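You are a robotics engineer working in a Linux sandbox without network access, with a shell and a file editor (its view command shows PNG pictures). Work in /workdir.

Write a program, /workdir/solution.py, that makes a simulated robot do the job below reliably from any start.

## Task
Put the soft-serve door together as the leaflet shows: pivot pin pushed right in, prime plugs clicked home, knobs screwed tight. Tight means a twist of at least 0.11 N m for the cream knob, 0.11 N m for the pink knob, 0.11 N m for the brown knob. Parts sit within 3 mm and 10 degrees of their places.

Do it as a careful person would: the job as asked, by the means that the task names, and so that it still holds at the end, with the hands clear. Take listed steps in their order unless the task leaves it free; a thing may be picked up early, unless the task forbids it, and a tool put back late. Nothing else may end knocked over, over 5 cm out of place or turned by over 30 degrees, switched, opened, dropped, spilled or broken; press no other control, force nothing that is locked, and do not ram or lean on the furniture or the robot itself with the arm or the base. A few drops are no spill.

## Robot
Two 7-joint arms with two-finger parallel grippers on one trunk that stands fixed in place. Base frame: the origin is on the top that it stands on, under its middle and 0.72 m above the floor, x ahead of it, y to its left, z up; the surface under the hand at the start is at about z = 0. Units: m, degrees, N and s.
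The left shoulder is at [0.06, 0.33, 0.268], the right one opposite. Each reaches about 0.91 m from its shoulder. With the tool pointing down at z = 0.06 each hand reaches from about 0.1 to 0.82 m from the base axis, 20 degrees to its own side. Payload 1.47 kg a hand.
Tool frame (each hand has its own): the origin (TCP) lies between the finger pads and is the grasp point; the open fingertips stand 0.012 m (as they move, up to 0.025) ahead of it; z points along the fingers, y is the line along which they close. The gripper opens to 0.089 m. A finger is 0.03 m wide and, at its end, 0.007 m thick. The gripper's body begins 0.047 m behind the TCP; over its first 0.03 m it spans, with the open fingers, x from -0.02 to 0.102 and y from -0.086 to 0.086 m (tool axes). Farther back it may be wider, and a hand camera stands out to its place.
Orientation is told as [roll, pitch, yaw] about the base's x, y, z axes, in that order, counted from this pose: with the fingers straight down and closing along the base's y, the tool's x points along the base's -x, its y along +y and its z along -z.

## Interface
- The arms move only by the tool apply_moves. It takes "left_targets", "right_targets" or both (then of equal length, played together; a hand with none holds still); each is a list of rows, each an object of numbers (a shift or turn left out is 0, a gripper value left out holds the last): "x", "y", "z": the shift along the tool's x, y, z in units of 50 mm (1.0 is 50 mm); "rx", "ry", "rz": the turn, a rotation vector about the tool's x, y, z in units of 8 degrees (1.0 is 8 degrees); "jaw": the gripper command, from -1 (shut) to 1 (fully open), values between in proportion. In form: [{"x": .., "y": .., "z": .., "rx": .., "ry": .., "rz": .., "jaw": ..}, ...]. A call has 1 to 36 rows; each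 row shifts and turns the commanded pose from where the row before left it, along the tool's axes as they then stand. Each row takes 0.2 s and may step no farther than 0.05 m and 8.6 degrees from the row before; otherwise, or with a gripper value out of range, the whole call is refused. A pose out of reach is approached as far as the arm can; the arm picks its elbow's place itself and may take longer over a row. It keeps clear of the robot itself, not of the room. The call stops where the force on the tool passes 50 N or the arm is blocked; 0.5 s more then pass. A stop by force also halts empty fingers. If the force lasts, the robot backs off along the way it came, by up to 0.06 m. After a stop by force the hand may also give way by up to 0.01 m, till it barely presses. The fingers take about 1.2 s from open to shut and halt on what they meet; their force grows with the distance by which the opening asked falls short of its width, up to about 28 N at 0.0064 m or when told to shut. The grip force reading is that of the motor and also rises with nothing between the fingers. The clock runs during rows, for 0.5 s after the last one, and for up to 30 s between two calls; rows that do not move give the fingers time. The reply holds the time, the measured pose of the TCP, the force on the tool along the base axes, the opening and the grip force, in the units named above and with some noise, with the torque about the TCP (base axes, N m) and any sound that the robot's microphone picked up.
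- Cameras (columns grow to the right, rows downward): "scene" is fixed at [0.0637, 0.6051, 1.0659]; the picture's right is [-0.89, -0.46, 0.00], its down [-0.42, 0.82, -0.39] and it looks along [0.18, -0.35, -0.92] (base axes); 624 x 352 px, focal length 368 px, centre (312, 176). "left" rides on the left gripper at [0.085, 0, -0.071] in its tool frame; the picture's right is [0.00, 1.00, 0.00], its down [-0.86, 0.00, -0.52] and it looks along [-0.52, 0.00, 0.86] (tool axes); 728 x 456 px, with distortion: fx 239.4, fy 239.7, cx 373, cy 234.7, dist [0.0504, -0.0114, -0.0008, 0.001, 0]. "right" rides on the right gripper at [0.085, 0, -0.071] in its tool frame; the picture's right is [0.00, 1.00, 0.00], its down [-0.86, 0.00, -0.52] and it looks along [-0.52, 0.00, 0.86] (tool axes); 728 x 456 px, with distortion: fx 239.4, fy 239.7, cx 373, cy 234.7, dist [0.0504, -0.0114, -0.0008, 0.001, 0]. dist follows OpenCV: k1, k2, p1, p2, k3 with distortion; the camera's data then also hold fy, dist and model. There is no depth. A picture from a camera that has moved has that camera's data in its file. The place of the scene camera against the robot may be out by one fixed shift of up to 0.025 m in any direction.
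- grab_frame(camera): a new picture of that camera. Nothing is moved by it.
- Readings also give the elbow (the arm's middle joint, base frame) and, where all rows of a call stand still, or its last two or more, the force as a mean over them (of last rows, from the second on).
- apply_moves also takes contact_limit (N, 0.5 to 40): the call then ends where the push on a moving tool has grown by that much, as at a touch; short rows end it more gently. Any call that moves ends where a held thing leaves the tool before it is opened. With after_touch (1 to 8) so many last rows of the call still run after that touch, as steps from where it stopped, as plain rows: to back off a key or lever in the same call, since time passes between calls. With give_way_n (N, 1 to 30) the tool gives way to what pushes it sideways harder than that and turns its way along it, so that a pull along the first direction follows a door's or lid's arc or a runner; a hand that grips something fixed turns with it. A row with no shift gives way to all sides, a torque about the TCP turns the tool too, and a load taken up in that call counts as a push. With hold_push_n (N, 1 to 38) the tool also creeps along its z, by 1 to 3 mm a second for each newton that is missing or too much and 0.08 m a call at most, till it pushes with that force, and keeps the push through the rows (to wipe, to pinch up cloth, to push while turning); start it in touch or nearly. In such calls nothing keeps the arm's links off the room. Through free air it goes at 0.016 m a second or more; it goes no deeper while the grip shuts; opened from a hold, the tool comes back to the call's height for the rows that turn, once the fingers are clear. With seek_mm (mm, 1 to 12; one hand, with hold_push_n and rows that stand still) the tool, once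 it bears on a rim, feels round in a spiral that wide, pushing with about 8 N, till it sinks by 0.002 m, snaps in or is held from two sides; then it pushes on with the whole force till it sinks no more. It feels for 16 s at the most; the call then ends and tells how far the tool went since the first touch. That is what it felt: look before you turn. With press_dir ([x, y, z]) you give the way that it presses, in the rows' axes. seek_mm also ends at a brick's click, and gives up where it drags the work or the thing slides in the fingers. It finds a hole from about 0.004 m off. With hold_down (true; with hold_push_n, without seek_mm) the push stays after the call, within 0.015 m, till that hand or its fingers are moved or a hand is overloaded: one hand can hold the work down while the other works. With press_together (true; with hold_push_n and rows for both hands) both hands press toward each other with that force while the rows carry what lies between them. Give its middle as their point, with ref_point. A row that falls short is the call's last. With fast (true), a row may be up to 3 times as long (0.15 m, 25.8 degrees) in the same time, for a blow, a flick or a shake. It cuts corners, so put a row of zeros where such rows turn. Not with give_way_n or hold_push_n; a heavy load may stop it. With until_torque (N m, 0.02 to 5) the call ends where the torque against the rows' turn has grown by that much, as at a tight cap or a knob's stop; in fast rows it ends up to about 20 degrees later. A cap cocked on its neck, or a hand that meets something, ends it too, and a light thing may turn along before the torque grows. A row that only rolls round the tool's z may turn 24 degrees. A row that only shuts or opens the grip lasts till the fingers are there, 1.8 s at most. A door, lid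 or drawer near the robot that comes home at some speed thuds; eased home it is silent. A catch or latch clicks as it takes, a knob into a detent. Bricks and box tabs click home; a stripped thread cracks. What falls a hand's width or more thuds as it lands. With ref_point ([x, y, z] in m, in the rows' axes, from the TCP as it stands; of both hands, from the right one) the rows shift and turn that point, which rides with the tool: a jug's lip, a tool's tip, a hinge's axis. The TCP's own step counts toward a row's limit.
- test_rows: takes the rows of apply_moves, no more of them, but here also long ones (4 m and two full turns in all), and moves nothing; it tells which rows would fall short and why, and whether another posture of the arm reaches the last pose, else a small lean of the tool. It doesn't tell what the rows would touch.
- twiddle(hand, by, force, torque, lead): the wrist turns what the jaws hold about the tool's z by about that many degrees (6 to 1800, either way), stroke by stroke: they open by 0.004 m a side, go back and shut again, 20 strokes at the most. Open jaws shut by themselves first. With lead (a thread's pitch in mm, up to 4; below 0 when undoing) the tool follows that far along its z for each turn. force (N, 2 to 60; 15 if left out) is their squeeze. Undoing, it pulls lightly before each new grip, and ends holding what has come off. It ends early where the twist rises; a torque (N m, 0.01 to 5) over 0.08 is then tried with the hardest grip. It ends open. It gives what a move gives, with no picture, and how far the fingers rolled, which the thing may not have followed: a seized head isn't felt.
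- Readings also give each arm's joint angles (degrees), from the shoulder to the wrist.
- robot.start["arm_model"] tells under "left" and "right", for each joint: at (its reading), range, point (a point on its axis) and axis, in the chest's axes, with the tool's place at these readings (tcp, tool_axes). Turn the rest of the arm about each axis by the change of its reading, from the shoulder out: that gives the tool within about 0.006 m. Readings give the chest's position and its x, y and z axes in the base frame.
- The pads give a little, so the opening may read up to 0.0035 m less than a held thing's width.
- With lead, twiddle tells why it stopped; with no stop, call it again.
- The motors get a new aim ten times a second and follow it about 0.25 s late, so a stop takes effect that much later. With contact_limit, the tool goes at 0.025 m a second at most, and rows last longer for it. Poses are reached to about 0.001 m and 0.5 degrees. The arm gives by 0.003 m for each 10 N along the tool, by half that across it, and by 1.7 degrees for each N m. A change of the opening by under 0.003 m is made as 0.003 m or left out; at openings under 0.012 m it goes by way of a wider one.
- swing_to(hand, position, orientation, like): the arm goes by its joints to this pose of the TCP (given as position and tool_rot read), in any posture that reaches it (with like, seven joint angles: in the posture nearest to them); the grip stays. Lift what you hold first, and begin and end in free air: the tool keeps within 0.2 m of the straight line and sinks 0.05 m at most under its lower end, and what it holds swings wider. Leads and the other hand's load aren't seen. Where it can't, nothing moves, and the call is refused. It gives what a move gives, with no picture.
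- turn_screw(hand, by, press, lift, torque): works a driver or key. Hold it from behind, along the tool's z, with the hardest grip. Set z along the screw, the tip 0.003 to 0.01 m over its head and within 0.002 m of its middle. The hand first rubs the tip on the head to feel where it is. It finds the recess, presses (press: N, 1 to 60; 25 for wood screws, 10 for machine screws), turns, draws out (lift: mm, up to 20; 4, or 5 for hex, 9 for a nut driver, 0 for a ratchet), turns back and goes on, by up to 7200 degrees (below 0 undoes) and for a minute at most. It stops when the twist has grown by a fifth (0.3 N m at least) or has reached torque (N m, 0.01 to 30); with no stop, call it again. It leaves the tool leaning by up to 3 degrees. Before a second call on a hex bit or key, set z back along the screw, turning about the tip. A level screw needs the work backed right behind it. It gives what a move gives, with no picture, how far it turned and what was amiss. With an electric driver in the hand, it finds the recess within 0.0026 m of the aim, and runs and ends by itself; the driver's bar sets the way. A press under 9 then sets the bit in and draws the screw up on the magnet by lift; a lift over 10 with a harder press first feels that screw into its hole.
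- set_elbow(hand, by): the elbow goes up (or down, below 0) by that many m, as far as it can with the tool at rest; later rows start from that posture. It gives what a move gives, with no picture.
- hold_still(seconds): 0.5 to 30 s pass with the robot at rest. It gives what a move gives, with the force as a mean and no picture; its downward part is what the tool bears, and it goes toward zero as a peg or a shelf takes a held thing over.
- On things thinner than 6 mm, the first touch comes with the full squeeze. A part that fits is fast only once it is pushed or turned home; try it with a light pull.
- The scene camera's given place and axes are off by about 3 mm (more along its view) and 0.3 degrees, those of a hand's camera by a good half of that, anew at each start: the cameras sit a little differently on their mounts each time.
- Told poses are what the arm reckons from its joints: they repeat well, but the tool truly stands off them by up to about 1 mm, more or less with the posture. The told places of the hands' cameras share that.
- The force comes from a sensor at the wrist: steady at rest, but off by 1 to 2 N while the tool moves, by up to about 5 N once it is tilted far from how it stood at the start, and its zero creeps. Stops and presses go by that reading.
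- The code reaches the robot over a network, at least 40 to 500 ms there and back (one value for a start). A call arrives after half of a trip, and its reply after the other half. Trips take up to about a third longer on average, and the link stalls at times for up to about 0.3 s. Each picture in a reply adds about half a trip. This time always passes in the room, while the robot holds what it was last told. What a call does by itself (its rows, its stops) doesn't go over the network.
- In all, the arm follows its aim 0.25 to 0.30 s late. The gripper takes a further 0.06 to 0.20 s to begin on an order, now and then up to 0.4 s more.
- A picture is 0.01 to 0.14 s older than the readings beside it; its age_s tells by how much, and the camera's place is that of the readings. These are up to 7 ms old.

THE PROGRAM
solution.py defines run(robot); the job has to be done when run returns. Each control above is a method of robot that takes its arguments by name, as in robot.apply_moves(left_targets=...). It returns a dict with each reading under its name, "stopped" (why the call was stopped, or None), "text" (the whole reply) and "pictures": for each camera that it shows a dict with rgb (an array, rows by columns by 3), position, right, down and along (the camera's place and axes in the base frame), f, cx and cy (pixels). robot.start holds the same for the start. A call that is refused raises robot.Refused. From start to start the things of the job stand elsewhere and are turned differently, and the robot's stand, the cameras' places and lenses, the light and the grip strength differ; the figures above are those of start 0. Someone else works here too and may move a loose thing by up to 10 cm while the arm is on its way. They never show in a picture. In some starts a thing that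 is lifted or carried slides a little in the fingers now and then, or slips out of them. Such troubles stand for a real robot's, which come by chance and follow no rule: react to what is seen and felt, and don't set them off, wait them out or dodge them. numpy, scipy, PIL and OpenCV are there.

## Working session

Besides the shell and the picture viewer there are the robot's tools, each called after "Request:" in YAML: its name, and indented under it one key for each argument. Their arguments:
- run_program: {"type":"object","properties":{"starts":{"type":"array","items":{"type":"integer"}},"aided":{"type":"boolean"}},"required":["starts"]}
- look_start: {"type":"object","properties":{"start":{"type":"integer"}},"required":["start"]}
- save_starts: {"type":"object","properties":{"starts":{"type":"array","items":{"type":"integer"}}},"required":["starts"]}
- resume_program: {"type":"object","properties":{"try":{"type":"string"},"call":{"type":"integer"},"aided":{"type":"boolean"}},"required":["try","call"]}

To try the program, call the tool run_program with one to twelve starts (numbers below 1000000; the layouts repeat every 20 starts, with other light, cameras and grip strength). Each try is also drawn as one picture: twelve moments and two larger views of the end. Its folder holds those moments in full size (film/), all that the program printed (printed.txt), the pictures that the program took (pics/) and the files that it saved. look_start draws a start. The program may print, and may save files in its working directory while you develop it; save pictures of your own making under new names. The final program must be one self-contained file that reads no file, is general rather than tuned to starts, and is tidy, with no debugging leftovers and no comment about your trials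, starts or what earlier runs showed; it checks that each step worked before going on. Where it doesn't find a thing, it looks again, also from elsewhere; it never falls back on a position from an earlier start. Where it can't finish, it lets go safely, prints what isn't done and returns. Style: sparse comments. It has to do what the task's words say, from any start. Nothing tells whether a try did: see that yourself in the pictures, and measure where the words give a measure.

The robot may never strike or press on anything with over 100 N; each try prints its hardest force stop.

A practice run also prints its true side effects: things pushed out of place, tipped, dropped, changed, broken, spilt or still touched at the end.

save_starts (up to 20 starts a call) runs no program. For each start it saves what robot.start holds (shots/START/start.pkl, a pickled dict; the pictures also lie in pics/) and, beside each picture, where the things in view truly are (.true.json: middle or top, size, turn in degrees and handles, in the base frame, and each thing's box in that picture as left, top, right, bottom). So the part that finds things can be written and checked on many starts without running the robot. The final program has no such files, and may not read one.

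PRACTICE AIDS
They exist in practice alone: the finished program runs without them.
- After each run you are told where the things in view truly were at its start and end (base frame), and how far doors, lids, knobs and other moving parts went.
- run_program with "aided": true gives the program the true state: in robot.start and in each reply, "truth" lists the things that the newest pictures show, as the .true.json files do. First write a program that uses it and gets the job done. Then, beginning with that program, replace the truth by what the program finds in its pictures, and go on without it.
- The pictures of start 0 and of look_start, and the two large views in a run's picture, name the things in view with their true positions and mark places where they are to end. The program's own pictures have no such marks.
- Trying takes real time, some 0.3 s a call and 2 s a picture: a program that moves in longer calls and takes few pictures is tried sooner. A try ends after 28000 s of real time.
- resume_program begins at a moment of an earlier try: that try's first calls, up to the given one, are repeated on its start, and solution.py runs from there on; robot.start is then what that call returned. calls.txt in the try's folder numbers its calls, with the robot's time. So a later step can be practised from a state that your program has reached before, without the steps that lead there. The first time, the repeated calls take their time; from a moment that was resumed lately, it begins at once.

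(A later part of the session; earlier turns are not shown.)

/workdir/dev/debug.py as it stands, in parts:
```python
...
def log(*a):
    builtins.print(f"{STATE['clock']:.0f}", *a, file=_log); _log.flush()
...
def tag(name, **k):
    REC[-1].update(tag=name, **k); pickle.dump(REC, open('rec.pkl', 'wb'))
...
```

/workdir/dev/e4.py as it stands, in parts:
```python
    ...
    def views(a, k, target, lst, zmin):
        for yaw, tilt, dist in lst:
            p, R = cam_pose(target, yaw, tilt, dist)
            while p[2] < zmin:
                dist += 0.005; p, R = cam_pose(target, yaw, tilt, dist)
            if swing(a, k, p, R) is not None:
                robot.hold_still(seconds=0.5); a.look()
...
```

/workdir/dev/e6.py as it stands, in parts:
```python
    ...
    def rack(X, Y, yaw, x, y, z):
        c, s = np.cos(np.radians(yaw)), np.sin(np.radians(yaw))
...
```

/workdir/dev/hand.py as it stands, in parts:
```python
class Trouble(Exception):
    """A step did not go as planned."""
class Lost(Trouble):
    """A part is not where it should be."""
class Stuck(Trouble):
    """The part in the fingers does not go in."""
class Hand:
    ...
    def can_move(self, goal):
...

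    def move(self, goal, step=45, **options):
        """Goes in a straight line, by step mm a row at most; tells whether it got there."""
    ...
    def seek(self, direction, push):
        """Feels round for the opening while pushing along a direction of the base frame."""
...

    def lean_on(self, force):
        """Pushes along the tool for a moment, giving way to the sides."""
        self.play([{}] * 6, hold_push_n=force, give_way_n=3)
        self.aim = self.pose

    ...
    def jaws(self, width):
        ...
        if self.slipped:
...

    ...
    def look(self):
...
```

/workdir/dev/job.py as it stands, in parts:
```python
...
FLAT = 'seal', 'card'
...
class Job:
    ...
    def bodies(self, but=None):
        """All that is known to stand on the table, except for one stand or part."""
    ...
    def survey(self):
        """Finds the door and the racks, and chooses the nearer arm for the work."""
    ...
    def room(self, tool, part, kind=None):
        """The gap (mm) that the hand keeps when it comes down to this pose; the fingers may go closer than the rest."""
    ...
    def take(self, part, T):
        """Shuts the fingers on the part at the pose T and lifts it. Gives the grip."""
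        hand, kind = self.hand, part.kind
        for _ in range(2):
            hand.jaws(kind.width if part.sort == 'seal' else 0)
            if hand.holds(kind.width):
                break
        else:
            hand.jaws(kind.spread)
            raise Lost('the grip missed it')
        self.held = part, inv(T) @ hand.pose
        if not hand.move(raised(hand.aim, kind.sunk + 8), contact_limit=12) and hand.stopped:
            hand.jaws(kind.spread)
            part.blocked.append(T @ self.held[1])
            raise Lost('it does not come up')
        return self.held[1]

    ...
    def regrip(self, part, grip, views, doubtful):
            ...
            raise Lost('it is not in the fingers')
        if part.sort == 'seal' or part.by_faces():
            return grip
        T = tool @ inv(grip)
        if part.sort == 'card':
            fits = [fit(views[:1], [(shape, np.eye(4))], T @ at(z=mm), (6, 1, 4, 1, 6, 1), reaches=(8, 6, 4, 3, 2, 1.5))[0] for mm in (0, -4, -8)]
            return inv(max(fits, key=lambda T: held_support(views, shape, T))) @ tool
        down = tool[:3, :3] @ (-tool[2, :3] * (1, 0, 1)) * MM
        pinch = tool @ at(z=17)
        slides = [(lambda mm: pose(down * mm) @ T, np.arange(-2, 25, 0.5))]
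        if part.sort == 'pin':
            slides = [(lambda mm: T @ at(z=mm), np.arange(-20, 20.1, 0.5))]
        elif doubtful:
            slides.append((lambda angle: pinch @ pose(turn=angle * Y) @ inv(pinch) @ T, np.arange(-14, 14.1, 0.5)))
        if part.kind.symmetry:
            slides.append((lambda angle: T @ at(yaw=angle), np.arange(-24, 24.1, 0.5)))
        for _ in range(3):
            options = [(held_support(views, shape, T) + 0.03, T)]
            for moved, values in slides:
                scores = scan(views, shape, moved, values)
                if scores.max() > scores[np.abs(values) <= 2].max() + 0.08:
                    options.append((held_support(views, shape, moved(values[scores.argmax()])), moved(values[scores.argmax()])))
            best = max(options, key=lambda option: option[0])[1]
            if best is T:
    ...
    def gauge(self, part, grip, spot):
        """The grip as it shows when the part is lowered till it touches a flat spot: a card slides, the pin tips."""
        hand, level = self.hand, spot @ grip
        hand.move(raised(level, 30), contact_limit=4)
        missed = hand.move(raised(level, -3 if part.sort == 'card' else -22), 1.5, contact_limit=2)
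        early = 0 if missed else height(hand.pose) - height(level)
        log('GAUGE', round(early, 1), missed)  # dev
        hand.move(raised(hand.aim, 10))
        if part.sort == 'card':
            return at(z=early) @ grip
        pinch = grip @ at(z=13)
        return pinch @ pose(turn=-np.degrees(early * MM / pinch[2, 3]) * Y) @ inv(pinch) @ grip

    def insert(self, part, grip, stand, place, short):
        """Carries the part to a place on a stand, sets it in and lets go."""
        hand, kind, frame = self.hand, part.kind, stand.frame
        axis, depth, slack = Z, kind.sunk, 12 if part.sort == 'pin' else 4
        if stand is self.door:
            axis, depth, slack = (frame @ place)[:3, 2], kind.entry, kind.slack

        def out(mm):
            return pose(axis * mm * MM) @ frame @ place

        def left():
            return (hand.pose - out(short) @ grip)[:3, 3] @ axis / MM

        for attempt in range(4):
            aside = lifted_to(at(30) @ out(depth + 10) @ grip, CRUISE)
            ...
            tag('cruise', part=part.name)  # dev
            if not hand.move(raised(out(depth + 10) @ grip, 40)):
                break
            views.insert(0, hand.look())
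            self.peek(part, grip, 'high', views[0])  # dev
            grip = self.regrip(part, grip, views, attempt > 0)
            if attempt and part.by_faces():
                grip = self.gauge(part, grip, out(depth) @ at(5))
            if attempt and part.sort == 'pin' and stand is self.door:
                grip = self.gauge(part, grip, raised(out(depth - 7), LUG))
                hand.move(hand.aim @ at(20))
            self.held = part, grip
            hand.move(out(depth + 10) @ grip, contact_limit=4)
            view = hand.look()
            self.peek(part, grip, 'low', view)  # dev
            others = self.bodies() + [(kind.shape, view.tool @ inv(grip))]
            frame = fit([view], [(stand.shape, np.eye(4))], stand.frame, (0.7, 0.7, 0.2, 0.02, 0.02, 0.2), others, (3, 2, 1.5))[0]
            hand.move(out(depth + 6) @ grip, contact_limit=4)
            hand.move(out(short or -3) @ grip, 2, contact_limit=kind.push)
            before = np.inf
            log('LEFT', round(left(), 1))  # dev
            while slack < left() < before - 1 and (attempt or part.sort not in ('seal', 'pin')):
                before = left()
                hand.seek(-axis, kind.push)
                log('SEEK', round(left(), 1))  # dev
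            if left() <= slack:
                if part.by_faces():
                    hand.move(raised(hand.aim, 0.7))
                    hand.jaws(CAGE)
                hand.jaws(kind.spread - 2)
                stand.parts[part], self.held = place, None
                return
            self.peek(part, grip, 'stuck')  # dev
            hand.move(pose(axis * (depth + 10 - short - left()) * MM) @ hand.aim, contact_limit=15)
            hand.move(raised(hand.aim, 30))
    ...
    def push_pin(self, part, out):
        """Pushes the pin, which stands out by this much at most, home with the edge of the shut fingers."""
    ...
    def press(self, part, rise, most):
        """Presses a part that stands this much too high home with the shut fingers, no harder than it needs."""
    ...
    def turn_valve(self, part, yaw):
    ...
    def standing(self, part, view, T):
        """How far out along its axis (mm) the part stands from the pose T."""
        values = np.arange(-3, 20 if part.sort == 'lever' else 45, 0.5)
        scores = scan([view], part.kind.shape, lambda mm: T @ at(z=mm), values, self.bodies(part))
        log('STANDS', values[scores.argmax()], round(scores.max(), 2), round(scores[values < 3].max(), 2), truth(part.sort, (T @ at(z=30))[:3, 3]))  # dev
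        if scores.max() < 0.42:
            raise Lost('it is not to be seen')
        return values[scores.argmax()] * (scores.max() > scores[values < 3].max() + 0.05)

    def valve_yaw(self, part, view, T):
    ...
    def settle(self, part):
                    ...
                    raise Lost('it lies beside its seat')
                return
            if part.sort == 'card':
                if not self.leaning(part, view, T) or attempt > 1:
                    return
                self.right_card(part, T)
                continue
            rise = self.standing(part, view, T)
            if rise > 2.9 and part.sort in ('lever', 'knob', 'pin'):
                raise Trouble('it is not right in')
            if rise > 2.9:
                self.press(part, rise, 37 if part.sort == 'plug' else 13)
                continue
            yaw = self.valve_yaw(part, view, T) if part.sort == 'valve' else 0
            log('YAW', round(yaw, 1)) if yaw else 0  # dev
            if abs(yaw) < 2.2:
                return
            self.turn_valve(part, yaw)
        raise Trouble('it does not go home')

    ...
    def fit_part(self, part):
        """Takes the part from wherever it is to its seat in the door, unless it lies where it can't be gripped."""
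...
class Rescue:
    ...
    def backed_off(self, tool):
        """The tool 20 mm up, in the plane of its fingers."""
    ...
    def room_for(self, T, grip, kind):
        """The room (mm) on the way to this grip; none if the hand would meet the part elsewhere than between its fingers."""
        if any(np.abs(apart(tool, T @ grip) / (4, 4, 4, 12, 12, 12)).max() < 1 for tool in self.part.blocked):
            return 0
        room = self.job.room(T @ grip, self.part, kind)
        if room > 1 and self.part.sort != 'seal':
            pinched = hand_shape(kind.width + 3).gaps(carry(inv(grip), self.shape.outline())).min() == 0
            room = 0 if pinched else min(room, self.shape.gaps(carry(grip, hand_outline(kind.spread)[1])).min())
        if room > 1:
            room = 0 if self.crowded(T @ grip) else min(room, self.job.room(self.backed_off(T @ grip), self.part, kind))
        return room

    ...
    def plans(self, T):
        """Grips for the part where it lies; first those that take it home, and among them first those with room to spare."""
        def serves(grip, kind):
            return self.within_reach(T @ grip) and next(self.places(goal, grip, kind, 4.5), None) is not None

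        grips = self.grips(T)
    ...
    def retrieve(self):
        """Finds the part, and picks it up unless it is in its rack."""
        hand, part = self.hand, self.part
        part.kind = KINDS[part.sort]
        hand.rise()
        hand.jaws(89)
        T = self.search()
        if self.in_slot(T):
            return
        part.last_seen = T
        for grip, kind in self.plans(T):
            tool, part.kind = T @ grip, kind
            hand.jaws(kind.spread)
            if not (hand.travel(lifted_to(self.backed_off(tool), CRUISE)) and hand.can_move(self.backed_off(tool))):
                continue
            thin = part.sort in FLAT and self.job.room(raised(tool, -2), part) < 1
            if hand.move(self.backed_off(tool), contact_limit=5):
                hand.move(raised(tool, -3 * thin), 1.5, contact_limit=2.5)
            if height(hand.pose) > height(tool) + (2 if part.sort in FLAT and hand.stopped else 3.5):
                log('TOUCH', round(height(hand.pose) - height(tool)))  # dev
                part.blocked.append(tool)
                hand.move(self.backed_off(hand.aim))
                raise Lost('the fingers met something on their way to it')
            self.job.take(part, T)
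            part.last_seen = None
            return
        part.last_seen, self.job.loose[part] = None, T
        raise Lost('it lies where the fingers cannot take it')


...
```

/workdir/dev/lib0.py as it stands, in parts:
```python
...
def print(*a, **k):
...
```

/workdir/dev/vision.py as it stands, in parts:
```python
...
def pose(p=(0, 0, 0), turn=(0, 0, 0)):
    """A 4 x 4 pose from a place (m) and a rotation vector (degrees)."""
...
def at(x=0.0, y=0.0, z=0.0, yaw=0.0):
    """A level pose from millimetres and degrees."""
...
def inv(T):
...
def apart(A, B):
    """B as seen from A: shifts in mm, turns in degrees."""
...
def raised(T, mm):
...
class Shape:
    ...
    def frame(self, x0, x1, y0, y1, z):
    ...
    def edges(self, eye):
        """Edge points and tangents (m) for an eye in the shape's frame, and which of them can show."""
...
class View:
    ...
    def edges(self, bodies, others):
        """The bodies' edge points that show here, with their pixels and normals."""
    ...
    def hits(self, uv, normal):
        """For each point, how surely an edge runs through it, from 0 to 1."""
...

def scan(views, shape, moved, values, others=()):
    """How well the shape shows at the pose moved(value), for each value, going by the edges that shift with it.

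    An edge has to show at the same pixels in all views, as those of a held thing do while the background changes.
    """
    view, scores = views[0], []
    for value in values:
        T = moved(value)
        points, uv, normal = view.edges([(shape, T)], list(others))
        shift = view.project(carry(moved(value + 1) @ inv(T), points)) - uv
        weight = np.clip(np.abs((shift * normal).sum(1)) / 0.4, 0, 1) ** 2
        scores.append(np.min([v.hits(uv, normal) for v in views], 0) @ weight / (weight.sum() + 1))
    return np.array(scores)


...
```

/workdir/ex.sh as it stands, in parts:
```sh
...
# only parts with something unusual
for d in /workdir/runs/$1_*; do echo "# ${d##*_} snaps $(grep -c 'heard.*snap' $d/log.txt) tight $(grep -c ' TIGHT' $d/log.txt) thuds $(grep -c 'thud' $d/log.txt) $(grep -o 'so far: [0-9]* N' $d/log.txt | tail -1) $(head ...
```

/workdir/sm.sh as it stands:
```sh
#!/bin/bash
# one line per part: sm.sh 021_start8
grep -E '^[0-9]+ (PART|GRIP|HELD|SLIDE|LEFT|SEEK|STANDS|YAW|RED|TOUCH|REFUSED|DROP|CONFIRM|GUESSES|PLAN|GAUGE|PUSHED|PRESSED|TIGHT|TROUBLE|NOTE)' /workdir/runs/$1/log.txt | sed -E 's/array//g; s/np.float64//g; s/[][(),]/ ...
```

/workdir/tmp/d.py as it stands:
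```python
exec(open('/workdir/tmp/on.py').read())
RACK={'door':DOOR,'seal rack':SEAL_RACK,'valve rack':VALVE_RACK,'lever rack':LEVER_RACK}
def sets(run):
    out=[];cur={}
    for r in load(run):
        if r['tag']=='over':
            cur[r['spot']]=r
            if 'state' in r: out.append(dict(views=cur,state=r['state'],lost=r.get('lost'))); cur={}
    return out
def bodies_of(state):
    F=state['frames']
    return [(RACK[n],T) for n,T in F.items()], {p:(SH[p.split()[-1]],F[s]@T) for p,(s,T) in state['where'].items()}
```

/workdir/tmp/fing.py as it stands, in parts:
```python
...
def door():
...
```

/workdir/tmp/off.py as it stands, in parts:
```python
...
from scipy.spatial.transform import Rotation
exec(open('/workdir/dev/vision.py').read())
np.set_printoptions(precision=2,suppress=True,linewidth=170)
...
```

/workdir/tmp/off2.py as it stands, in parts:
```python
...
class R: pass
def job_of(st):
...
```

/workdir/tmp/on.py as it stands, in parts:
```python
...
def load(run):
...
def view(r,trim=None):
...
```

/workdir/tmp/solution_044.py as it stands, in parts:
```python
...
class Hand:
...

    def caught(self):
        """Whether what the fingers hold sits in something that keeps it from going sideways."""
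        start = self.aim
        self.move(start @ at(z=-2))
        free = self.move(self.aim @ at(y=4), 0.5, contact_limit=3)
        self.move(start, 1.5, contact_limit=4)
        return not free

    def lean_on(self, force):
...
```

```bash
cd /workdir; python3 - <<'E'
s=open('dev/vision.py').read()
s=s.replace('''def scan(views, shape''','''def explained(views, shape, T):
    """How much of the pictures a held shape accounts for, going mostly by the edges that run across them."""
    _, uv, normal = views[0].edges([(shape, T)], [])
    return (np.min([view.hits(uv, normal) for view in views], 0) - 0.25) @ (1 + 2 * np.abs(normal[:, 1]))


def scan(views, shape''')
open('dev/vision.py','w').write(s)

s=open('dev/hand.py').read()
s=s.replace('''    def lean_on(self''','''    def caught(self):
        """Whether something keeps the held part from being lifted."""
        start = self.aim
        free = self.move(raised(start, 5), 1, contact_limit=3)
        self.move(start)
        return not free

    def lean_on(self''')
open('dev/hand.py','w').write(s)

s=open('dev/job.py').read()
s=s.replace('''        pinch = tool @ at(z=17)
        slides = [''','''        pinch = tool @ at(z=17)
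        if part.sort == 'lever':
            sags = {(mm, angle): pose(down * mm) @ pinch @ pose(turn=angle * Y) @ inv(pinch) @ T for mm in range(25) for angle in np.arange(-21, 22, 1.5)}
            scores = {sag: explained(views, shape, moved) for sag, moved in sags.items()}
            best, slight = max(scores, key=scores.get), max(score for (mm, angle), score in scores.items() if mm < 4 and abs(angle) < 7)
            log('SLIDE sag', np.array(best), round(scores[best]), round(slight)) if scores[best] > slight + 25 else 0  # dev
            T = sags[best] if scores[best] > slight + 45 else T
        slides = [''')
s=s.replace('''            return at(z=early) @ grip
        pinch''','''            return at(z=early) @ grip
        if missed:
            raise Stuck('it has tipped too far')
        pinch''')
s=s.replace('''        axis, depth, slack = Z, kind.sunk, 12 if part.sort == 'pin' else 4
        if stand is self.door:
            axis, depth, slack = (frame @ place)[:3, 2], kind.entry, kind.slack
''','''        threading = part.sort == 'pin' and stand is self.door
        axis, depth, slack, push = (Z, kind.sunk, 12, 14) if part.sort == 'pin' else (Z, kind.sunk, 4, kind.push)
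        if stand is self.door:
            axis, depth, slack, push = (frame @ place)[:3, 2], kind.entry, kind.slack, kind.push
''')
s=s.replace("if attempt and part.sort == 'pin' and stand is self.door:","if attempt and threading:")
s=s.replace("hand.move(out(short or -3) @ grip, 2, contact_limit=kind.push)","hand.move(out(short or -10) @ grip, 2, contact_limit=push)")
s=s.replace("hand.seek(-axis, kind.push)","hand.seek(-axis, push)")
s=s.replace("            if left() <= slack:\n","            if left() <= slack and (not threading or hand.caught()):\n")
s=s.replace('''        if any(np.abs(apart(tool, T @ grip) / (4, 4, 4, 12, 12, 12)).max() < 1 for tool in self.part.blocked):
            return 0
''','')
s=s.replace('''        def serves(grip, kind):
            return self.within_reach''','''        def serves(grip, kind):
            failed = any(np.abs(apart(tool, T @ grip) / (mm, mm, mm, 12, 12, 12)).max() < 1 for tool, mm in self.part.blocked)
            return not failed and self.within_reach''')
s=s.replace("part.blocked.append(T @ self.held[1])","part.blocked.append((T @ self.held[1], 30))")
s=s.replace("part.blocked.append(tool)","part.blocked.append((tool, 4))")
s=s.replace('''hand.can_move(self.backed_off(tool))):
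                continue''','''hand.can_move(self.backed_off(tool))):
                part.blocked.append((tool, 30))
                continue''')
open('dev/job.py','w').write(s)
E
grep -n "LEFT" runs/053_start12[4-7]/log.txt | awk '{print $3}' | sort -n | tr '\n' ' '; cat dev/e26.py; sed -n '/def insert/,/raise Stuck(.it does not/p' dev/job.py | grep -v '# dev'
```

```text
-1.1 -1.0 -0.8 -0.8 -0.8 -0.7 -0.6 -0.6 -0.6 -0.5 -0.5 -0.5 -0.5 -0.4 -0.4 -0.4 -0.4 -0.4 -0.3 -0.3 -0.3 -0.3 -0.3 -0.3 -0.3 -0.3 -0.2 -0.2 -0.2 -0.2 -0.1 -0.1 -0.1 -0.1 -0.1 -0.0 -0.0 0.0 0.0 0.0 0.0 0.0 0.0 0.1 0.1 0.1 0.1 0.2 0.2 0.2 0.3 0.3 0.4 0.5 0.7 1.1 1.3 1.3 1.4 1.6 1.7 1.8 1.8 1.9 2.1 2.9 3.1 3.2 3.3 3.5 7.9 10.8 10.9 11.4 16.6 20.2 20.3 61.0 61.1 62.0 

def run(robot):
    job = Job(robot)
    job.survey()
    inject(job, np.random.default_rng(int(abs(job.racks[0].frame[0, 3]) * 1e6)))
    for part in job.todo[:17]:
        log('PART', part.name)
        try: job.fit_part(part)
        except Trouble as t:
            log('TROUBLE', t); job.hand.look(); tag('trouble'); return
    def insert(self, part, grip, stand, place, short):
        """Carries the part to a place on a stand, sets it in and lets go."""
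        hand, kind, frame = self.hand, part.kind, stand.frame
        threading = part.sort == 'pin' and stand is self.door
        axis, depth, slack, push = (Z, kind.sunk, 12, 14) if part.sort == 'pin' else (Z, kind.sunk, 4, kind.push)
        if stand is self.door:
            axis, depth, slack, push = (frame @ place)[:3, 2], kind.entry, kind.slack, kind.push

        def out(mm):
            return pose(axis * mm * MM) @ frame @ place

        def left():
            return (hand.pose - out(short) @ grip)[:3, 3] @ axis / MM

        for attempt in range(4):
            aside = lifted_to(at(30) @ out(depth + 10) @ grip, CRUISE)
            if not (hand.move(aside) if attempt else hand.travel(aside)):
                break
            views = [hand.look()]
            if not hand.move(raised(out(depth + 10) @ grip, 40)):
                break
            views.insert(0, hand.look())
            grip = self.regrip(part, grip, views, attempt > 0)
            if attempt and part.by_faces():
                grip = self.gauge(part, grip, out(depth) @ at(5))
            if attempt and threading:
                grip = self.gauge(part, grip, raised(out(depth - 7), LUG))
                hand.move(hand.aim @ at(20))
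            self.held = part, grip
            hand.move(out(depth + 10) @ grip, contact_limit=4)
            view = hand.look()
            others = self.bodies() + [(kind.shape, view.tool @ inv(grip))]
            frame = fit([view], [(stand.shape, np.eye(4))], stand.frame, (0.7, 0.7, 0.2, 0.02, 0.02, 0.2), others, (3, 2, 1.5))[0]
            hand.move(out(depth + 6) @ grip, contact_limit=4)
            hand.move(out(short or -10) @ grip, 2, contact_limit=push)
            before = np.inf
            while slack < left() < before - 1 and (attempt or part.sort not in ('seal', 'pin')):
                before = left()
                hand.seek(-axis, push)
            if left() <= slack and (not threading or hand.caught()):
                if part.by_faces():
                    hand.move(raised(hand.aim, 0.7))
                    hand.jaws(CAGE)
                hand.jaws(kind.spread - 2)
                stand.parts[part], self.held = place, None
                return
            hand.move(pose(axis * (depth + 10 - short - left()) * MM) @ hand.aim, contact_limit=15)
            hand.move(raised(hand.aim, 30))
        raise Stuck('it does not go in')
```

```bash
cd /workdir; cat > dev/e28.py <<'E'


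def run(robot):
    job = Job(robot)
    job.survey()
    rng = np.random.default_rng(int(abs(job.racks[0].frame[0, 3]) * 1e6))
    take, done = job.take, set()
    def bad(part, T):
        hand = job.hand
        if part in done or part.sort not in ('lever', 'pin'): return take(part, T)
        done.add(part); grip = inv(T) @ hand.pose
        if part.sort == 'pin':
            d = rng.uniform(0, 4), rng.choice((30, 30, 20, 14, -14)); pinch = hand.aim @ at(z=13)
        else:
            d = rng.uniform(6, 15), rng.uniform(-16, 12); pinch = hand.aim @ at(z=17)
        goal = raised(pinch @ pose(turn=-d[1] * Y * (1 if part.sort == 'lever' else -1)) @ inv(pinch) @ hand.aim, d[0])
        log('NOTE inject', np.round(d, 1), hand.move(goal, contact_limit=4))
        if part.sort == 'pin':
            hand.jaws(0); job.held = part, grip; hand.move(raised(hand.aim, 70), contact_limit=12)
        else:
            take(part, T); job.held = part, grip
        return grip
    job.take = bad
    for part in job.todo[:13]:
        log('PART', part.name)
        try: job.fit_part(part)
        except Trouble as t:
            log('TROUBLE', t); job.hand.look(); tag('trouble'); return
E
./mk.sh head.py debug.py vision.py models.py search.py hand.py job.py e28.py
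```

```text
(no output)
```

Request:
run_program:
  starts: [41,42,43,45,49,51]
  aided: true

```text
start 41: the program ran to its end; ended at 1410 s after 978 calls; force stops 0; side effects: none; picture: runs/054_start41/film.png
truly, at the start (base frame, m): spout seal middle [0.327, 0.556, 0.021], turned -109.0 degrees; spout liner middle [0.108, 0.602, 0.052], turned -76.0 degrees; draw valve middle [0.055, 0.589, 0.048], turned -76.0 degrees; draw lever middle [0.201, 0.009, 0.042], turned -77.0 degrees; spout seal middle [0.309, 0.504, 0.021], turned -109.0 degrees; spout liner middle [0.121, 0.549, 0.052], turned -76.0 degrees; draw valve middle [0.067, 0.536, 0.048], turned -76.0 degrees; draw lever middle [0.213, -0.044, 0.042], turned -77.0 degrees; spout seal middle [0.291, 0.452, 0.021], turned -109.0 degrees; spout liner middle [0.134, 0.495, 0.052], turned -76.0 degrees; draw valve middle [0.08, 0.482, 0.048], turned -76.0 degrees; draw lever middle [0.225, -0.098, 0.042], turned -77.0 degrees; pivot pin middle [0.321, -0.023, 0.032], turned 26.0 degrees; vanilla card middle [0.153, -0.099, 0.045], turned -77.0 degrees; chocolate card middle [0.136, -0.021, 0.045], turned -77.0 degrees; cream knob middle [0.266, -0.032, 0.039], turned -77.0 degrees
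truly, at the end (base frame, m): spout seal middle [0.235, 0.305, 0.124], turned -87.0 degrees; spout liner middle [0.236, 0.305, 0.091], turned -89.0 degrees; draw valve middle [0.236, 0.305, 0.122], turned -90.0 degrees; spout liner middle [0.236, 0.25, 0.091], turned -90.0 degrees; draw valve middle [0.236, 0.25, 0.122], turned -93.0 degrees; draw lever middle [0.213, -0.044, 0.042], turned -77.0 degrees; spout liner middle [0.236, 0.195, 0.091], turned -90.0 degrees; draw valve middle [0.235, 0.195, 0.122], turned -92.0 degrees; draw lever middle [0.225, -0.098, 0.042], turned -77.0 degrees; pivot pin middle [0.321, -0.023, 0.032], turned 27.0 degrees; vanilla card middle [0.153, -0.099, 0.045], turned -77.0 degrees; chocolate card middle [0.136, -0.021, 0.045], turned -77.0 degrees; cream knob middle [0.266, -0.032, 0.039], turned -77.0 degrees; pink knob middle [0.278, -0.086, 0.039], turned -77.0 degrees; brown knob middle [0.254, 0.021, 0.039], turned -77.0 degrees; prime plug middle [0.012, 0.551, 0.039], turned -76.0 degrees

start 42: the program ran to its end; ended at 485 s after 379 calls; force stops 0; side effects: none; picture: runs/054_start42/film.png
truly, at the start (base frame, m): spout seal middle [0.232, 0.609, 0.021], turned -89.0 degrees; spout liner middle [0.119, 0.59, 0.052], turned -83.0 degrees; draw valve middle [0.065, 0.584, 0.048], turned -83.0 degrees; draw lever middle [0.213, -0.021, 0.042], turned -115.0 degrees; spout seal middle [0.233, 0.554, 0.021], turned -89.0 degrees; spout liner middle [0.126, 0.536, 0.052], turned -83.0 degrees; draw valve middle [0.071, 0.529, 0.048], turned -83.0 degrees; draw lever middle [0.19, -0.071, 0.042], turned -115.0 degrees; spout seal middle [0.233, 0.499, 0.021], turned -89.0 degrees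; spout liner middle [0.133, 0.481, 0.052], turned -83.0 degrees; draw valve middle [0.078, 0.475, 0.048], turned -83.0 degrees; draw lever middle [0.166, -0.121, 0.042], turned -115.0 degrees; pivot pin middle [0.287, -0.121, 0.032], turned -12.0 degrees; vanilla card middle [0.109, -0.077, 0.045], turned -115.0 degrees; cream knob middle [0.239, -0.095, 0.039], turned -115.0 degrees; pink knob middle [0.215, -0.144, 0.039], turned -115.0 degrees
truly, at the end (base frame, m): spout seal middle [0.236, 0.305, 0.124], turned -94.0 degrees; spout liner middle [0.236, 0.305, 0.091], turned -91.0 degrees; draw valve middle [0.236, 0.305, 0.122], turned -90.0 degrees; draw lever middle [0.218, 0.305, 0.173], turned -90.0 degrees; spout seal middle [0.236, 0.251, 0.124], turned -90.0 degrees; spout liner middle [0.236, 0.25, 0.091], turned -91.0 degrees; draw valve middle [0.236, 0.25, 0.122], turned -90.0 degrees; draw lever middle [0.219, 0.249, 0.173], turned -90.0 degrees; spout seal middle [0.236, 0.195, 0.124], turned -85.0 degrees; spout liner middle [0.235, 0.195, 0.091], turned -120.0 degrees; draw valve middle [0.236, 0.196, 0.122], turned -90.0 degrees; draw lever middle [0.211, 0.195, 0.177], turned -90.0 degrees; pivot pin middle [0.287, -0.121, 0.032], turned -11.0 degrees; vanilla card middle [0.109, -0.077, 0.045], turned -115.0 degrees; chocolate card middle [0.143, -0.005, 0.045], turned -115.0 degrees; cream knob middle [0.239, -0.095, 0.039], turned -115.0 degrees

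start 43: the program ran to its end; ended at 2515 s after 1416 calls; force stops 0; side effects: none; picture: runs/054_start43/film.png
truly, at the start (base frame, m): spout seal middle [0.344, 0.632, 0.021], turned -114.0 degrees; spout liner middle [0.194, 0.575, 0.052], turned -108.0 degrees; draw valve middle [0.142, 0.592, 0.048], turned -108.0 degrees; draw lever middle [0.167, -0.015, 0.042], turned -75.0 degrees; spout seal middle [0.321, 0.582, 0.021], turned -114.0 degrees; spout liner middle [0.177, 0.523, 0.052], turned -108.0 degrees; draw valve middle [0.125, 0.54, 0.048], turned -108.0 degrees; draw lever middle [0.181, -0.068, 0.042], turned -75.0 degrees; spout seal middle [0.298, 0.532, 0.021], turned -114.0 degrees; spout liner middle [0.16, 0.471, 0.052], turned -108.0 degrees; draw valve middle [0.108, 0.488, 0.048], turned -108.0 degrees; draw lever middle [0.196, -0.121, 0.042], turned -75.0 degrees; pivot pin middle [0.288, -0.042, 0.032], turned 29.0 degrees; vanilla card middle [0.124, -0.126, 0.045], turned -75.0 degrees; chocolate card middle [0.103, -0.049, 0.045], turned -75.0 degrees; cream knob middle [0.234, -0.054, 0.039], turned -75.0 degrees
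truly, at the end (base frame, m): spout seal middle [0.236, 0.305, 0.124], turned -88.0 degrees; spout liner middle [0.236, 0.305, 0.091], turned -90.0 degrees; draw valve middle [0.236, 0.305, 0.122], turned -90.0 degrees; spout seal middle [0.235, 0.25, 0.124], turned -77.0 degrees; draw valve middle [0.236, 0.25, 0.122], turned -90.0 degrees; draw lever middle [0.207, 0.19, 0.007], turned 49.0 degrees; draw valve middle [0.236, 0.196, 0.122], turned -91.0 degrees; draw lever middle [0.196, -0.121, 0.042], turned -75.0 degrees; pivot pin middle [0.288, -0.042, 0.032], turned 30.0 degrees; vanilla card middle [0.124, -0.126, 0.045], turned -75.0 degrees; chocolate card middle [0.103, -0.049, 0.045], turned -75.0 degrees; cream knob middle [0.234, -0.054, 0.039], turned -75.0 degrees; pink knob middle [0.249, -0.107, 0.039], turned -75.0 degrees; brown knob middle [0.219, -0.001, 0.039], turned -75.0 degrees; prime plug middle [0.086, 0.582, 0.039], turned -108.0 degrees; prime plug middle [0.068, 0.529, 0.039], turned -108.0 degrees

start 45: the program ran to its end; ended at 2114 s after 1188 calls; force stops 0; side effects: none; picture: runs/054_start45/film.png
truly, at the start (base frame, m): spout seal middle [0.384, 0.039, 0.021], turned -109.0 degrees; spout liner middle [0.215, 0.117, 0.052], turned -88.0 degrees; draw valve middle [0.16, 0.115, 0.048], turned -88.0 degrees; draw lever middle [0.192, -0.467, 0.042], turned -98.0 degrees; spout seal middle [0.366, -0.013, 0.021], turned -109.0 degrees; spout liner middle [0.217, 0.062, 0.052], turned -88.0 degrees; draw valve middle [0.162, 0.06, 0.048], turned -88.0 degrees; draw lever middle [0.184, -0.522, 0.042], turned -98.0 degrees; spout seal middle [0.348, -0.064, 0.021], turned -109.0 degrees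; spout liner middle [0.219, 0.007, 0.052], turned -88.0 degrees; draw valve middle [0.164, 0.005, 0.048], turned -88.0 degrees; draw lever middle [0.176, -0.576, 0.042], turned -98.0 degrees; pivot pin middle [0.292, -0.541, 0.032], turned 5.0 degrees; vanilla card middle [0.108, -0.551, 0.045], turned -98.0 degrees; chocolate card middle [0.12, -0.472, 0.045], turned -98.0 degrees; cream knob middle [0.238, -0.53, 0.039], turned -98.0 degrees
truly, at the end (base frame, m): spout seal middle [0.236, -0.195, 0.124], turned -95.0 degrees; spout liner middle [0.235, -0.195, 0.091], turned -90.0 degrees; draw valve middle [0.236, -0.195, 0.122], turned -91.0 degrees; draw lever middle [0.235, -0.196, 0.173], turned -91.0 degrees; spout seal middle [0.235, -0.251, 0.124], turned -88.0 degrees; spout liner middle [0.236, -0.25, 0.091], turned -90.0 degrees; draw valve middle [0.236, -0.25, 0.122], turned -90.0 degrees; draw lever middle [0.184, -0.522, 0.042], turned -98.0 degrees; spout seal middle [0.234, -0.305, 0.124], turned -90.0 degrees; spout liner middle [0.236, -0.305, 0.091], turned -89.0 degrees; draw valve middle [0.236, -0.305, 0.122], turned -90.0 degrees; draw lever middle [0.176, -0.576, 0.042], turned -98.0 degrees; pivot pin middle [0.292, -0.541, 0.032], turned 6.0 degrees; vanilla card middle [0.108, -0.551, 0.045], turned -98.0 degrees; chocolate card middle [0.12, -0.472, 0.045], turned -98.0 degrees; cream knob middle [0.238, -0.53, 0.039], turned -98.0 degrees

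start 49: the program ran to its end; ended at 3206 s after 1686 calls; force stops 0; side effects: none; picture: runs/054_start49/film.png
truly, at the start (base frame, m): spout seal middle [0.369, 0.079, 0.021], turned -85.0 degrees; spout liner middle [0.224, 0.051, 0.052], turned -104.0 degrees; draw valve middle [0.17, 0.065, 0.048], turned -104.0 degrees; draw lever middle [0.181, -0.512, 0.042], turned -88.0 degrees; spout seal middle [0.373, 0.024, 0.021], turned -85.0 degrees; spout liner middle [0.21, -0.002, 0.052], turned -104.0 degrees; draw valve middle [0.157, 0.011, 0.048], turned -104.0 degrees; draw lever middle [0.183, -0.567, 0.042], turned -88.0 degrees; spout seal middle [0.378, -0.031, 0.021], turned -85.0 degrees; spout liner middle [0.197, -0.056, 0.052], turned -104.0 degrees; draw valve middle [0.143, -0.042, 0.048], turned -104.0 degrees; draw lever middle [0.186, -0.622, 0.042], turned -88.0 degrees; pivot pin middle [0.293, -0.565, 0.032], turned 16.0 degrees; vanilla card middle [0.115, -0.61, 0.045], turned -88.0 degrees; chocolate card middle [0.111, -0.53, 0.045], turned -88.0 degrees; cream knob middle [0.238, -0.565, 0.039], turned -88.0 degrees
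truly, at the end (base frame, m): spout seal middle [0.236, -0.195, 0.124], turned -89.0 degrees; spout liner middle [0.236, -0.195, 0.091], turned -86.0 degrees; draw valve middle [0.236, -0.195, 0.122], turned -91.0 degrees; draw lever middle [0.218, -0.196, 0.173], turned -90.0 degrees; spout seal middle [0.235, -0.25, 0.124], turned -80.0 degrees; spout liner middle [0.236, -0.25, 0.091], turned -80.0 degrees; draw valve middle [0.235, -0.25, 0.122], turned -91.0 degrees; draw lever middle [0.218, -0.25, 0.173], turned -90.0 degrees; spout seal middle [0.236, -0.305, 0.124], turned -92.0 degrees; spout liner middle [0.236, -0.305, 0.091], turned -90.0 degrees; draw valve middle [0.236, -0.305, 0.122], turned -90.0 degrees; draw lever middle [0.18, -0.322, 0.007], turned -59.0 degrees; pivot pin middle [0.293, -0.565, 0.032], turned 15.0 degrees; vanilla card middle [0.114, -0.61, 0.045], turned -88.0 degrees; chocolate card middle [0.111, -0.53, 0.045], turned -88.0 degrees; pink knob middle [0.24, -0.62, 0.039], turned -88.0 degrees

start 51: the program ran to its end; ended at 2458 s after 1423 calls; force stops 0; side effects: none; picture: runs/054_start51/film.png
truly, at the start (base frame, m): spout seal middle [0.334, 0.102, 0.021], turned -94.0 degrees; spout liner middle [0.239, 0.134, 0.052], turned -93.0 degrees; draw valve middle [0.184, 0.136, 0.048], turned -93.0 degrees; draw lever middle [0.154, -0.511, 0.042], turned -90.0 degrees; spout seal middle [0.33, 0.047, 0.021], turned -94.0 degrees; spout liner middle [0.237, 0.079, 0.052], turned -93.0 degrees; draw valve middle [0.182, 0.081, 0.048], turned -93.0 degrees; draw lever middle [0.154, -0.566, 0.042], turned -90.0 degrees; spout seal middle [0.327, -0.008, 0.021], turned -94.0 degrees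; spout liner middle [0.234, 0.024, 0.052], turned -93.0 degrees; draw valve middle [0.179, 0.026, 0.048], turned -93.0 degrees; draw lever middle [0.154, -0.621, 0.042], turned -90.0 degrees; pivot pin middle [0.264, -0.569, 0.032], turned 14.0 degrees; vanilla card middle [0.084, -0.606, 0.045], turned -90.0 degrees; chocolate card middle [0.084, -0.526, 0.045], turned -90.0 degrees; cream knob middle [0.209, -0.566, 0.039], turned -90.0 degrees
truly, at the end (base frame, m): spout seal middle [0.235, -0.194, 0.124], turned -89.0 degrees; spout liner middle [0.235, -0.195, 0.091], turned -90.0 degrees; draw valve middle [0.236, -0.195, 0.122], turned -90.0 degrees; draw lever middle [0.218, -0.195, 0.173], turned -90.0 degrees; spout seal middle [0.236, -0.25, 0.124], turned -89.0 degrees; spout liner middle [0.235, -0.25, 0.091], turned -90.0 degrees; draw valve middle [0.236, -0.25, 0.122], turned -90.0 degrees; draw lever middle [0.21, -0.311, 0.007], turned 49.0 degrees; spout seal middle [0.235, -0.305, 0.124], turned -93.0 degrees; spout liner middle [0.235, -0.305, 0.091], turned -85.0 degrees; draw valve middle [0.236, -0.305, 0.122], turned -90.0 degrees; draw lever middle [0.154, -0.621, 0.042], turned -90.0 degrees; pivot pin middle [0.264, -0.569, 0.032], turned 14.0 degrees; vanilla card middle [0.084, -0.606, 0.045], turned -90.0 degrees; chocolate card middle [0.084, -0.526, 0.045], turned -90.0 degrees; cream knob middle [0.209, -0.566, 0.039], turned -90.0 degrees
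```

```bash
cd /workdir; for s in 41 42 43 45 49 51; do echo "# $s"; W=9000 ./sm.sh 054_start$s | grep lever | sed -E 's/GRIP[^|]*\|//g; s/CONFIRM.*//; s/HELD (low|stuck)[^|]*\|//g; s/NOTE //g' | cut -c1-420; done
```

```text
# 41
l lever:|inject 12.3 -7 True|it slipped out of the fingers|
# 42
l lever:|inject 13.5 3.2 True|H 1.2 -0.2 13.2 -1 3|SLIDE sag 14 3 123 14|L 3.3|SEEK -0.5|S 1.5 0.72 0.72 218 305 173 -90 0|
m lever:|inject 13.2 8.2 True|H 2.3 -0.7 10.7 0 8|SLIDE sag 14 9 101 21|L 2.8|SEEK -1.4|S 0.5 0.75 0.75 219 249 173 -90 0|
r lever:|inject 7.3 -4.7 True|H 0.2 0.1 9.9 0 5|SLIDE sag 10 -7.5 106 46|L 19.1|SEEK 0.9|S 12.5 0.56 0.19 211 195 177 -90 13|TROUBLE it is not right in|
# 43
l lever:|inject 13.3 10.5 True|H 2 0 9.3 0 10|SLIDE sag 15 13.5 129 40|L 2.4|SEEK -2.1|S -2 0.71 0.71 219 305 173 -90 0|
m lever:|inject 6.6 4.2 True|H 1 0 5 -1 4|SLIDE 0 0 -10.5 0 0 0 0.43 0.55|L 17.2|SEEK -0.9|S 19.5 0.13 0.07 219 305 173 -90 0|it is not to be seen|
# 45
l lever:inject 12 3.1 True|H 3.9 -0.2 11.7 0 3|SLIDE sag 14 1.5 106 21|L 1.7|SEEK 1.6|H 1.6 0.4 -3.7 0 4|L 19.2|SEEK 1.6|SEEK 1.0|S 4.5 0.16 0.12 235 -196 173 -91 12|it is not to be seen|
# 49
l lever:inject 9.7 1.5 True|H 1.7 -0.5 8.8 0 1|SLIDE sag 9 0 101 19|L 21.0|SEEK 3.6|SEEK 0.1|S 0.5 0.54 0.54 218 -196 173 -90 0|
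m lever:|inject 9.2 -10.2 True|H -2.2 -0.2 10.3 0 10|SLIDE sag 5 -13.5 119 51|L 5.6|SEEK 3.1|SEEK 2.4|H -2 1.6 2 -6 1|SLIDE 0 0 0 0 0 -7.5 0.35 0.38 0.48|L 23.3|SEEK 6.4|SEEK 2.6|SEEK 2.2|H -2.2 0.6 3.1 -1 2|SLIDE -3.1 -0.4 0 -0.6 4.5 0 0.42 0.55|L 5.9|SEEK 2.6|SEEK 3.8|H -1.9 0.3 2.3 -1 4|SLIDE -3.8 -0.5 0.1 -0.7 5.5 0 0.41 0.36 0.51|L 6.1|SEEK 2.4|SEEK 2.1|stuck|PLAN home 160 -568 61 0 24 -170.|H -3.5 -0.4 4.6 -2 1
r lever:|inject 14.3 8.4 True|H 3.3 0 12.4 0 8|SLIDE sag 18 9 130 36|L 1.1|S 19.5 0.2 0.08 218 -250 173 -90 0|it is not to be seen|
# 51
l lever:inject 7.7 -3.2 True|H 0 0.1 7.9 0 3|SLIDE sag 7 -6 121 44|L 1.0|S 1 0.57 0.57 218 -195 173 -90 0|
m lever:|inject 12.7 9.3 True|H 2.7 -0.5 9 0 9|SLIDE sag 16 9 125 38|L 0.1|S 19.5 0.2 0.01 218 -195 173 -90 0|it is not to be seen|
```

```bash
cd /workdir; python3 - <<'E'
import glob,re,collections,numpy as np
D=collections.defaultdict(list)
for f in glob.glob('runs/053_*/log.txt')+glob.glob('runs/05[012]_*/log.txt')+glob.glob('runs/044_*/log.txt')+glob.glob('runs/040_*/log.txt'):
    for l in open(f):
        w=l.split()
        if len(w)>2 and w[1]=='PART': p=w[-1]
        if len(w)>2 and w[1]=='STANDS': D[p].append((float(w[3]),float(w[2]),f[5:8]+f.split('start')[1][:-8]))
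for p,v in D.items(): v.sort(); print(p,len(v),'med',v[len(v)//2][0],v[:5], 'rises',sorted(x[1] for x in v if x[0]>=.42)[-4:])
E
W=9000 ./sm.sh 054_start41 | grep lever | sed -E 's/GRIP[^|]*\|//g; s/NOTE //g; s/CONFIRM/C/g; s/REFUSED[^|]*/R/g' | cut -c1-500
```

```text
liner 161 med 0.89 [(0.67, 1.5, '05048'), (0.7, -1.0, '05248'), (0.7, -1.0, '053124'), (0.7, -1.0, '053127'), (0.71, 1.5, '044117')] rises [1.5, 1.5, 1.5, 1.5]
valve 184 med 0.79 [(0.43, -2.0, '040106'), (0.51, 0.0, '040108'), (0.6, -1.5, '05148'), (0.6, 0.0, '05248'), (0.61, 0.0, '044112')] rises [1.5, 1.5, 2.0, 2.5]
lever 150 med 0.69 [(0.31, -3.0, '040102'), (0.39, 19.5, '053134'), (0.45, -3.0, '053127'), (0.46, -1.0, '044114'), (0.49, -0.5, '05014')] rises [1.5, 1.5, 1.5, 1.5]
pin 47 med 0.67 [(0.19, -0.5, '044121'), (0.2, 2.0, '044121'), (0.21, 8.0, '053133'), (0.58, 0.0, '040105'), (0.58, 0.0, '044113')] rises [0.5, 0.5, 0.5, 0.5]
card 84 med 0.8 [(0.58, 6.5, '05248'), (0.58, 6.5, '053124'), (0.58, 7.0, '053127'), (0.6, 6.5, '05048'), (0.6, 7.0, '05148')] rises [6.5, 7.0, 7.0, 7.0]
plug 81 med 0.79 [(0.69, 2.5, '053130'), (0.7, 0.0, '050122'), (0.71, 3.0, '050121'), (0.72, 2.5, '050112'), (0.73, 0.5, '05014')] rises [3.0, 3.0, 3.0, 3.5]
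knob 117 med 0.76 [(0.49, -1.5, '053124'), (0.49, 0.5, '053126'), (0.5, 0.5, '05248'), (0.52, -1.0, '05243'), (0.53, 0.5, '053128')] rises [1.5, 1.5, 2.0, 2.5]
l lever:|inject 12.3 -7 True|it slipped out of the fingers|C 0.35|GUESSES 0.7 0.6 0.4|C 0.23|C 0.21|C 0.75 200 56 15 114 e 2|PLAN lie 6 11 184 65 28 0 0 95 0 -9.|PLAN lie 424 652 36 0 -6 -180.|C 0.69 436 666 6 94 e 1|PLAN home 6 11 407 652 31 0 47 177 -6.8 4 |it slipped out of the fingers|C 0.75 214 2 21 94 e 1|PLAN lie 6 11 198 12 42 0 0 -87 0 -4.5|PLAN lie 422 652 38 0 0 0.|C 0.68 434 668 6 94 e 1|PLAN home 6 11 406 652 31 0 47 -180 -6.8 4 |it slipped out of the fingers|C 0.18|GUESSES 0.7 0.6|
```

```bash
cd /workdir; grep -B1 -A3 'STANDS -3.0 0.31' runs/040_start102/log.txt | cut -c1-150; grep -rhoE 'since the first touch.*' runs/05[34]*/log.txt | sed -E 's/.*hand\): //; s/[0-9.]+/N/g' | cut -c1-110 | sort | uniq -c; cat > tmp/c24.py <<'E'
exec(open('/workdir/tmp/off2.py').read())
import collections
D=collections.defaultdict(list)
for run in sorted(glob.glob('/workdir/runs/053_*'))+sorted(glob.glob('/workdir/runs/050_*')):
    R_=load(run.split('/')[-1]); done={}
    job=job_of(dict(frames={},where={})) if 0 else None
    r0=R(); r0.start=None; job=Job(r0); named={p.name:p for p in job.todo}
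    for s in job.racks: s.parts={}
    for r in R_:
        if r['tag']!='done' or r['part'] in done: continue
        done[r['part']]=1; job.door.frame=r['door']; p=named[r['part']]; job.door.parts[p]=r['seat']; v=view(r)
        def sc(q,T):
            vals=np.arange(-3,20 if q.sort=='lever' else 45,.5); s=scan([v],q.kind.shape,lambda mm:T@at(z=mm),vals,job.bodies(q)); return round(s[vals<3].max(),2),round(s.max(),2)
        if p.sort not in('seal','card'): D['+'+p.sort].append(sc(p,r['door']@r['seat']))
        side=r['part'].split()[0]
        nxt={'seal':side+' liner','liner':side+' valve','valve':side+' lever'}.get(p.sort)
        if p.sort=='lever': nxt=dict(left='cream',middle='pink',right='brown')[side]+' knob'
        if nxt: q=named[nxt]; D['-'+q.sort].append(sc(q,r['door']@q.seat@at(z=-6*(q.sort=='knob'))))
        if p.sort=='card': q=named['left plug' if 'van' in p.name else 'right plug']; D['-plug'].append(sc(q,r['door']@q.seat))
for k in sorted(D,key=lambda k:k[1:]+k[0]):
    v=np.array(D[k]); print(k,len(v),np.sort(v[:,0])[:4].tolist() if k[0]=='+' else (np.sort(v[:,0])[-4:].tolist(),np.sort(v[:,1])[-3:].tolist()))
E
python3 tmp/c24.py
```

```text
428     picture 74
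428 STANDS -3.0 0.31 0.31 None
428 TROUBLE it is not to be seen
428     picture 75
430     move<rise [175.9 -65.2 329.9   0.1  -0.1 155. ] w 24.0 0.0 F [0.3, 0.1, -0.2] q [ 70 -13   3 114   1  79  48] 
     67 it sank and bears again, or is held from two sides; the commanded pose is now the measured one
      7 since the first touch: [-N, -N, -N]
      1 since the first touch: [-N, -N, N]
      5 since the first touch: [-N, N, -N]
      4 since the first touch: [N, -N, -N]
      1 since the first touch: [N, -N, N]
      5 since the first touch: [N, N, -N]
+knob 51 [0.49, 0.49, 0.53, 0.54]
-knob 54 ([0.24, 0.25, 0.28, 0.29], [0.32, 0.35, 0.37])
+lever 54 [0.13, 0.39, 0.4, 0.4]
-lever 54 ([0.13, 0.14, 0.14, 0.16], [0.3, 0.31, 0.34])
+liner 54 [0.67, 0.7, 0.7, 0.72]
-liner 54 ([0.43, 0.43, 0.43, 0.45], [0.43, 0.43, 0.45])
+pin 18 [0.16, 0.6, 0.63, 0.63]
+plug 34 [0.69, 0.7, 0.7, 0.72]
-plug 34 ([0.23, 0.23, 0.24, 0.24], [0.37, 0.37, 0.4])
+valve 54 [0.64, 0.68, 0.7, 0.7]
-valve 54 ([0.14, 0.14, 0.16, 0.21], [0.47, 0.48, 0.49])
```

```bash
cd /workdir; python3 - <<'E'
s=open('dev/job.py').read()
s=s.replace('''        if scores.max() < 0.42:
            raise Lost('it is not to be seen')
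        return values[scores.argmax()] * (scores.max() > scores[values < 3].max() + 0.05)
''','''        home = scores[values < 3].max()
        if scores.max() > max(home + 0.05, 0.5):
            return values[scores.argmax()]
        if home < {'liner': 0.55, 'lever': 0.27}.get(part.sort, 0.36):
            raise Lost('it is not to be seen')
        return 0
''')
s=s.replace('''            if rise > 2.9 and part.sort in ('lever', 'knob', 'pin'):
                raise Trouble('it is not right in')
            if rise > 2.9:
                self.press(part, rise, 37 if part.sort == 'plug' else 13)
                continue
            yaw = self.valve_yaw(part, view, T) if part.sort == 'valve' else 0
            log('YAW', round(yaw, 1)) if yaw else 0  # dev
            if abs(yaw) < 2.2:
                return
            self.turn_valve(part, yaw)
''','''            yaw = self.valve_yaw(part, view, T) if part.sort == 'valve' and not rise else 0
            log('YAW', round(yaw, 1)) if yaw else 0  # dev
            if rise and part.sort in ('lever', 'knob'):
                part.last_seen = T
                raise Lost('it is not right in')
            if rise and part.sort == 'pin':
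                self.push_pin(part, rise + 10)
            elif rise:
                self.press(part, rise, 37 if part.sort == 'plug' else 13)
            elif abs(yaw) > 2.2:
                self.turn_valve(part, yaw)
            else:
                return
''')
s=s.replace('''        for attempt in range(4):
            aside = lifted_to''','''        taken = grip
        for attempt in range(4):
            aside = lifted_to''')
s=s.replace('''            self.held = part, grip
            hand.move(out(depth + 10) @ grip, contact_limit=4)
''','''            self.held, slid = (part, grip), np.abs(apart(inv(taken), inv(grip))[:5]).max() > 1.5
            if slid and part.sort == 'lever' and stand is self.door:
                # A lever topples unless it is right in its pocket, so it is taken anew from its rack.
                break
            hand.move(out(depth + 10) @ grip, contact_limit=4)
''')
s=s.replace('''            before = np.inf
''','''            before, unsure = np.inf, not short and (slid or stand is not self.door)
''')
s=s.replace('''            while slack < left() < before - 1 and (attempt''','''            while left() < before - 1 and (unsure or left() > slack) and (attempt''')
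s=s.replace("thin = part.sort in FLAT and self.job.room(raised(tool, -2), part) < 1","thin = self.job.room(raised(tool, -2), part) < 1")
open('dev/job.py','w').write(s)
E
./mk.sh head.py debug.py vision.py models.py search.py hand.py job.py e28.py
```

```text
(no output)
```

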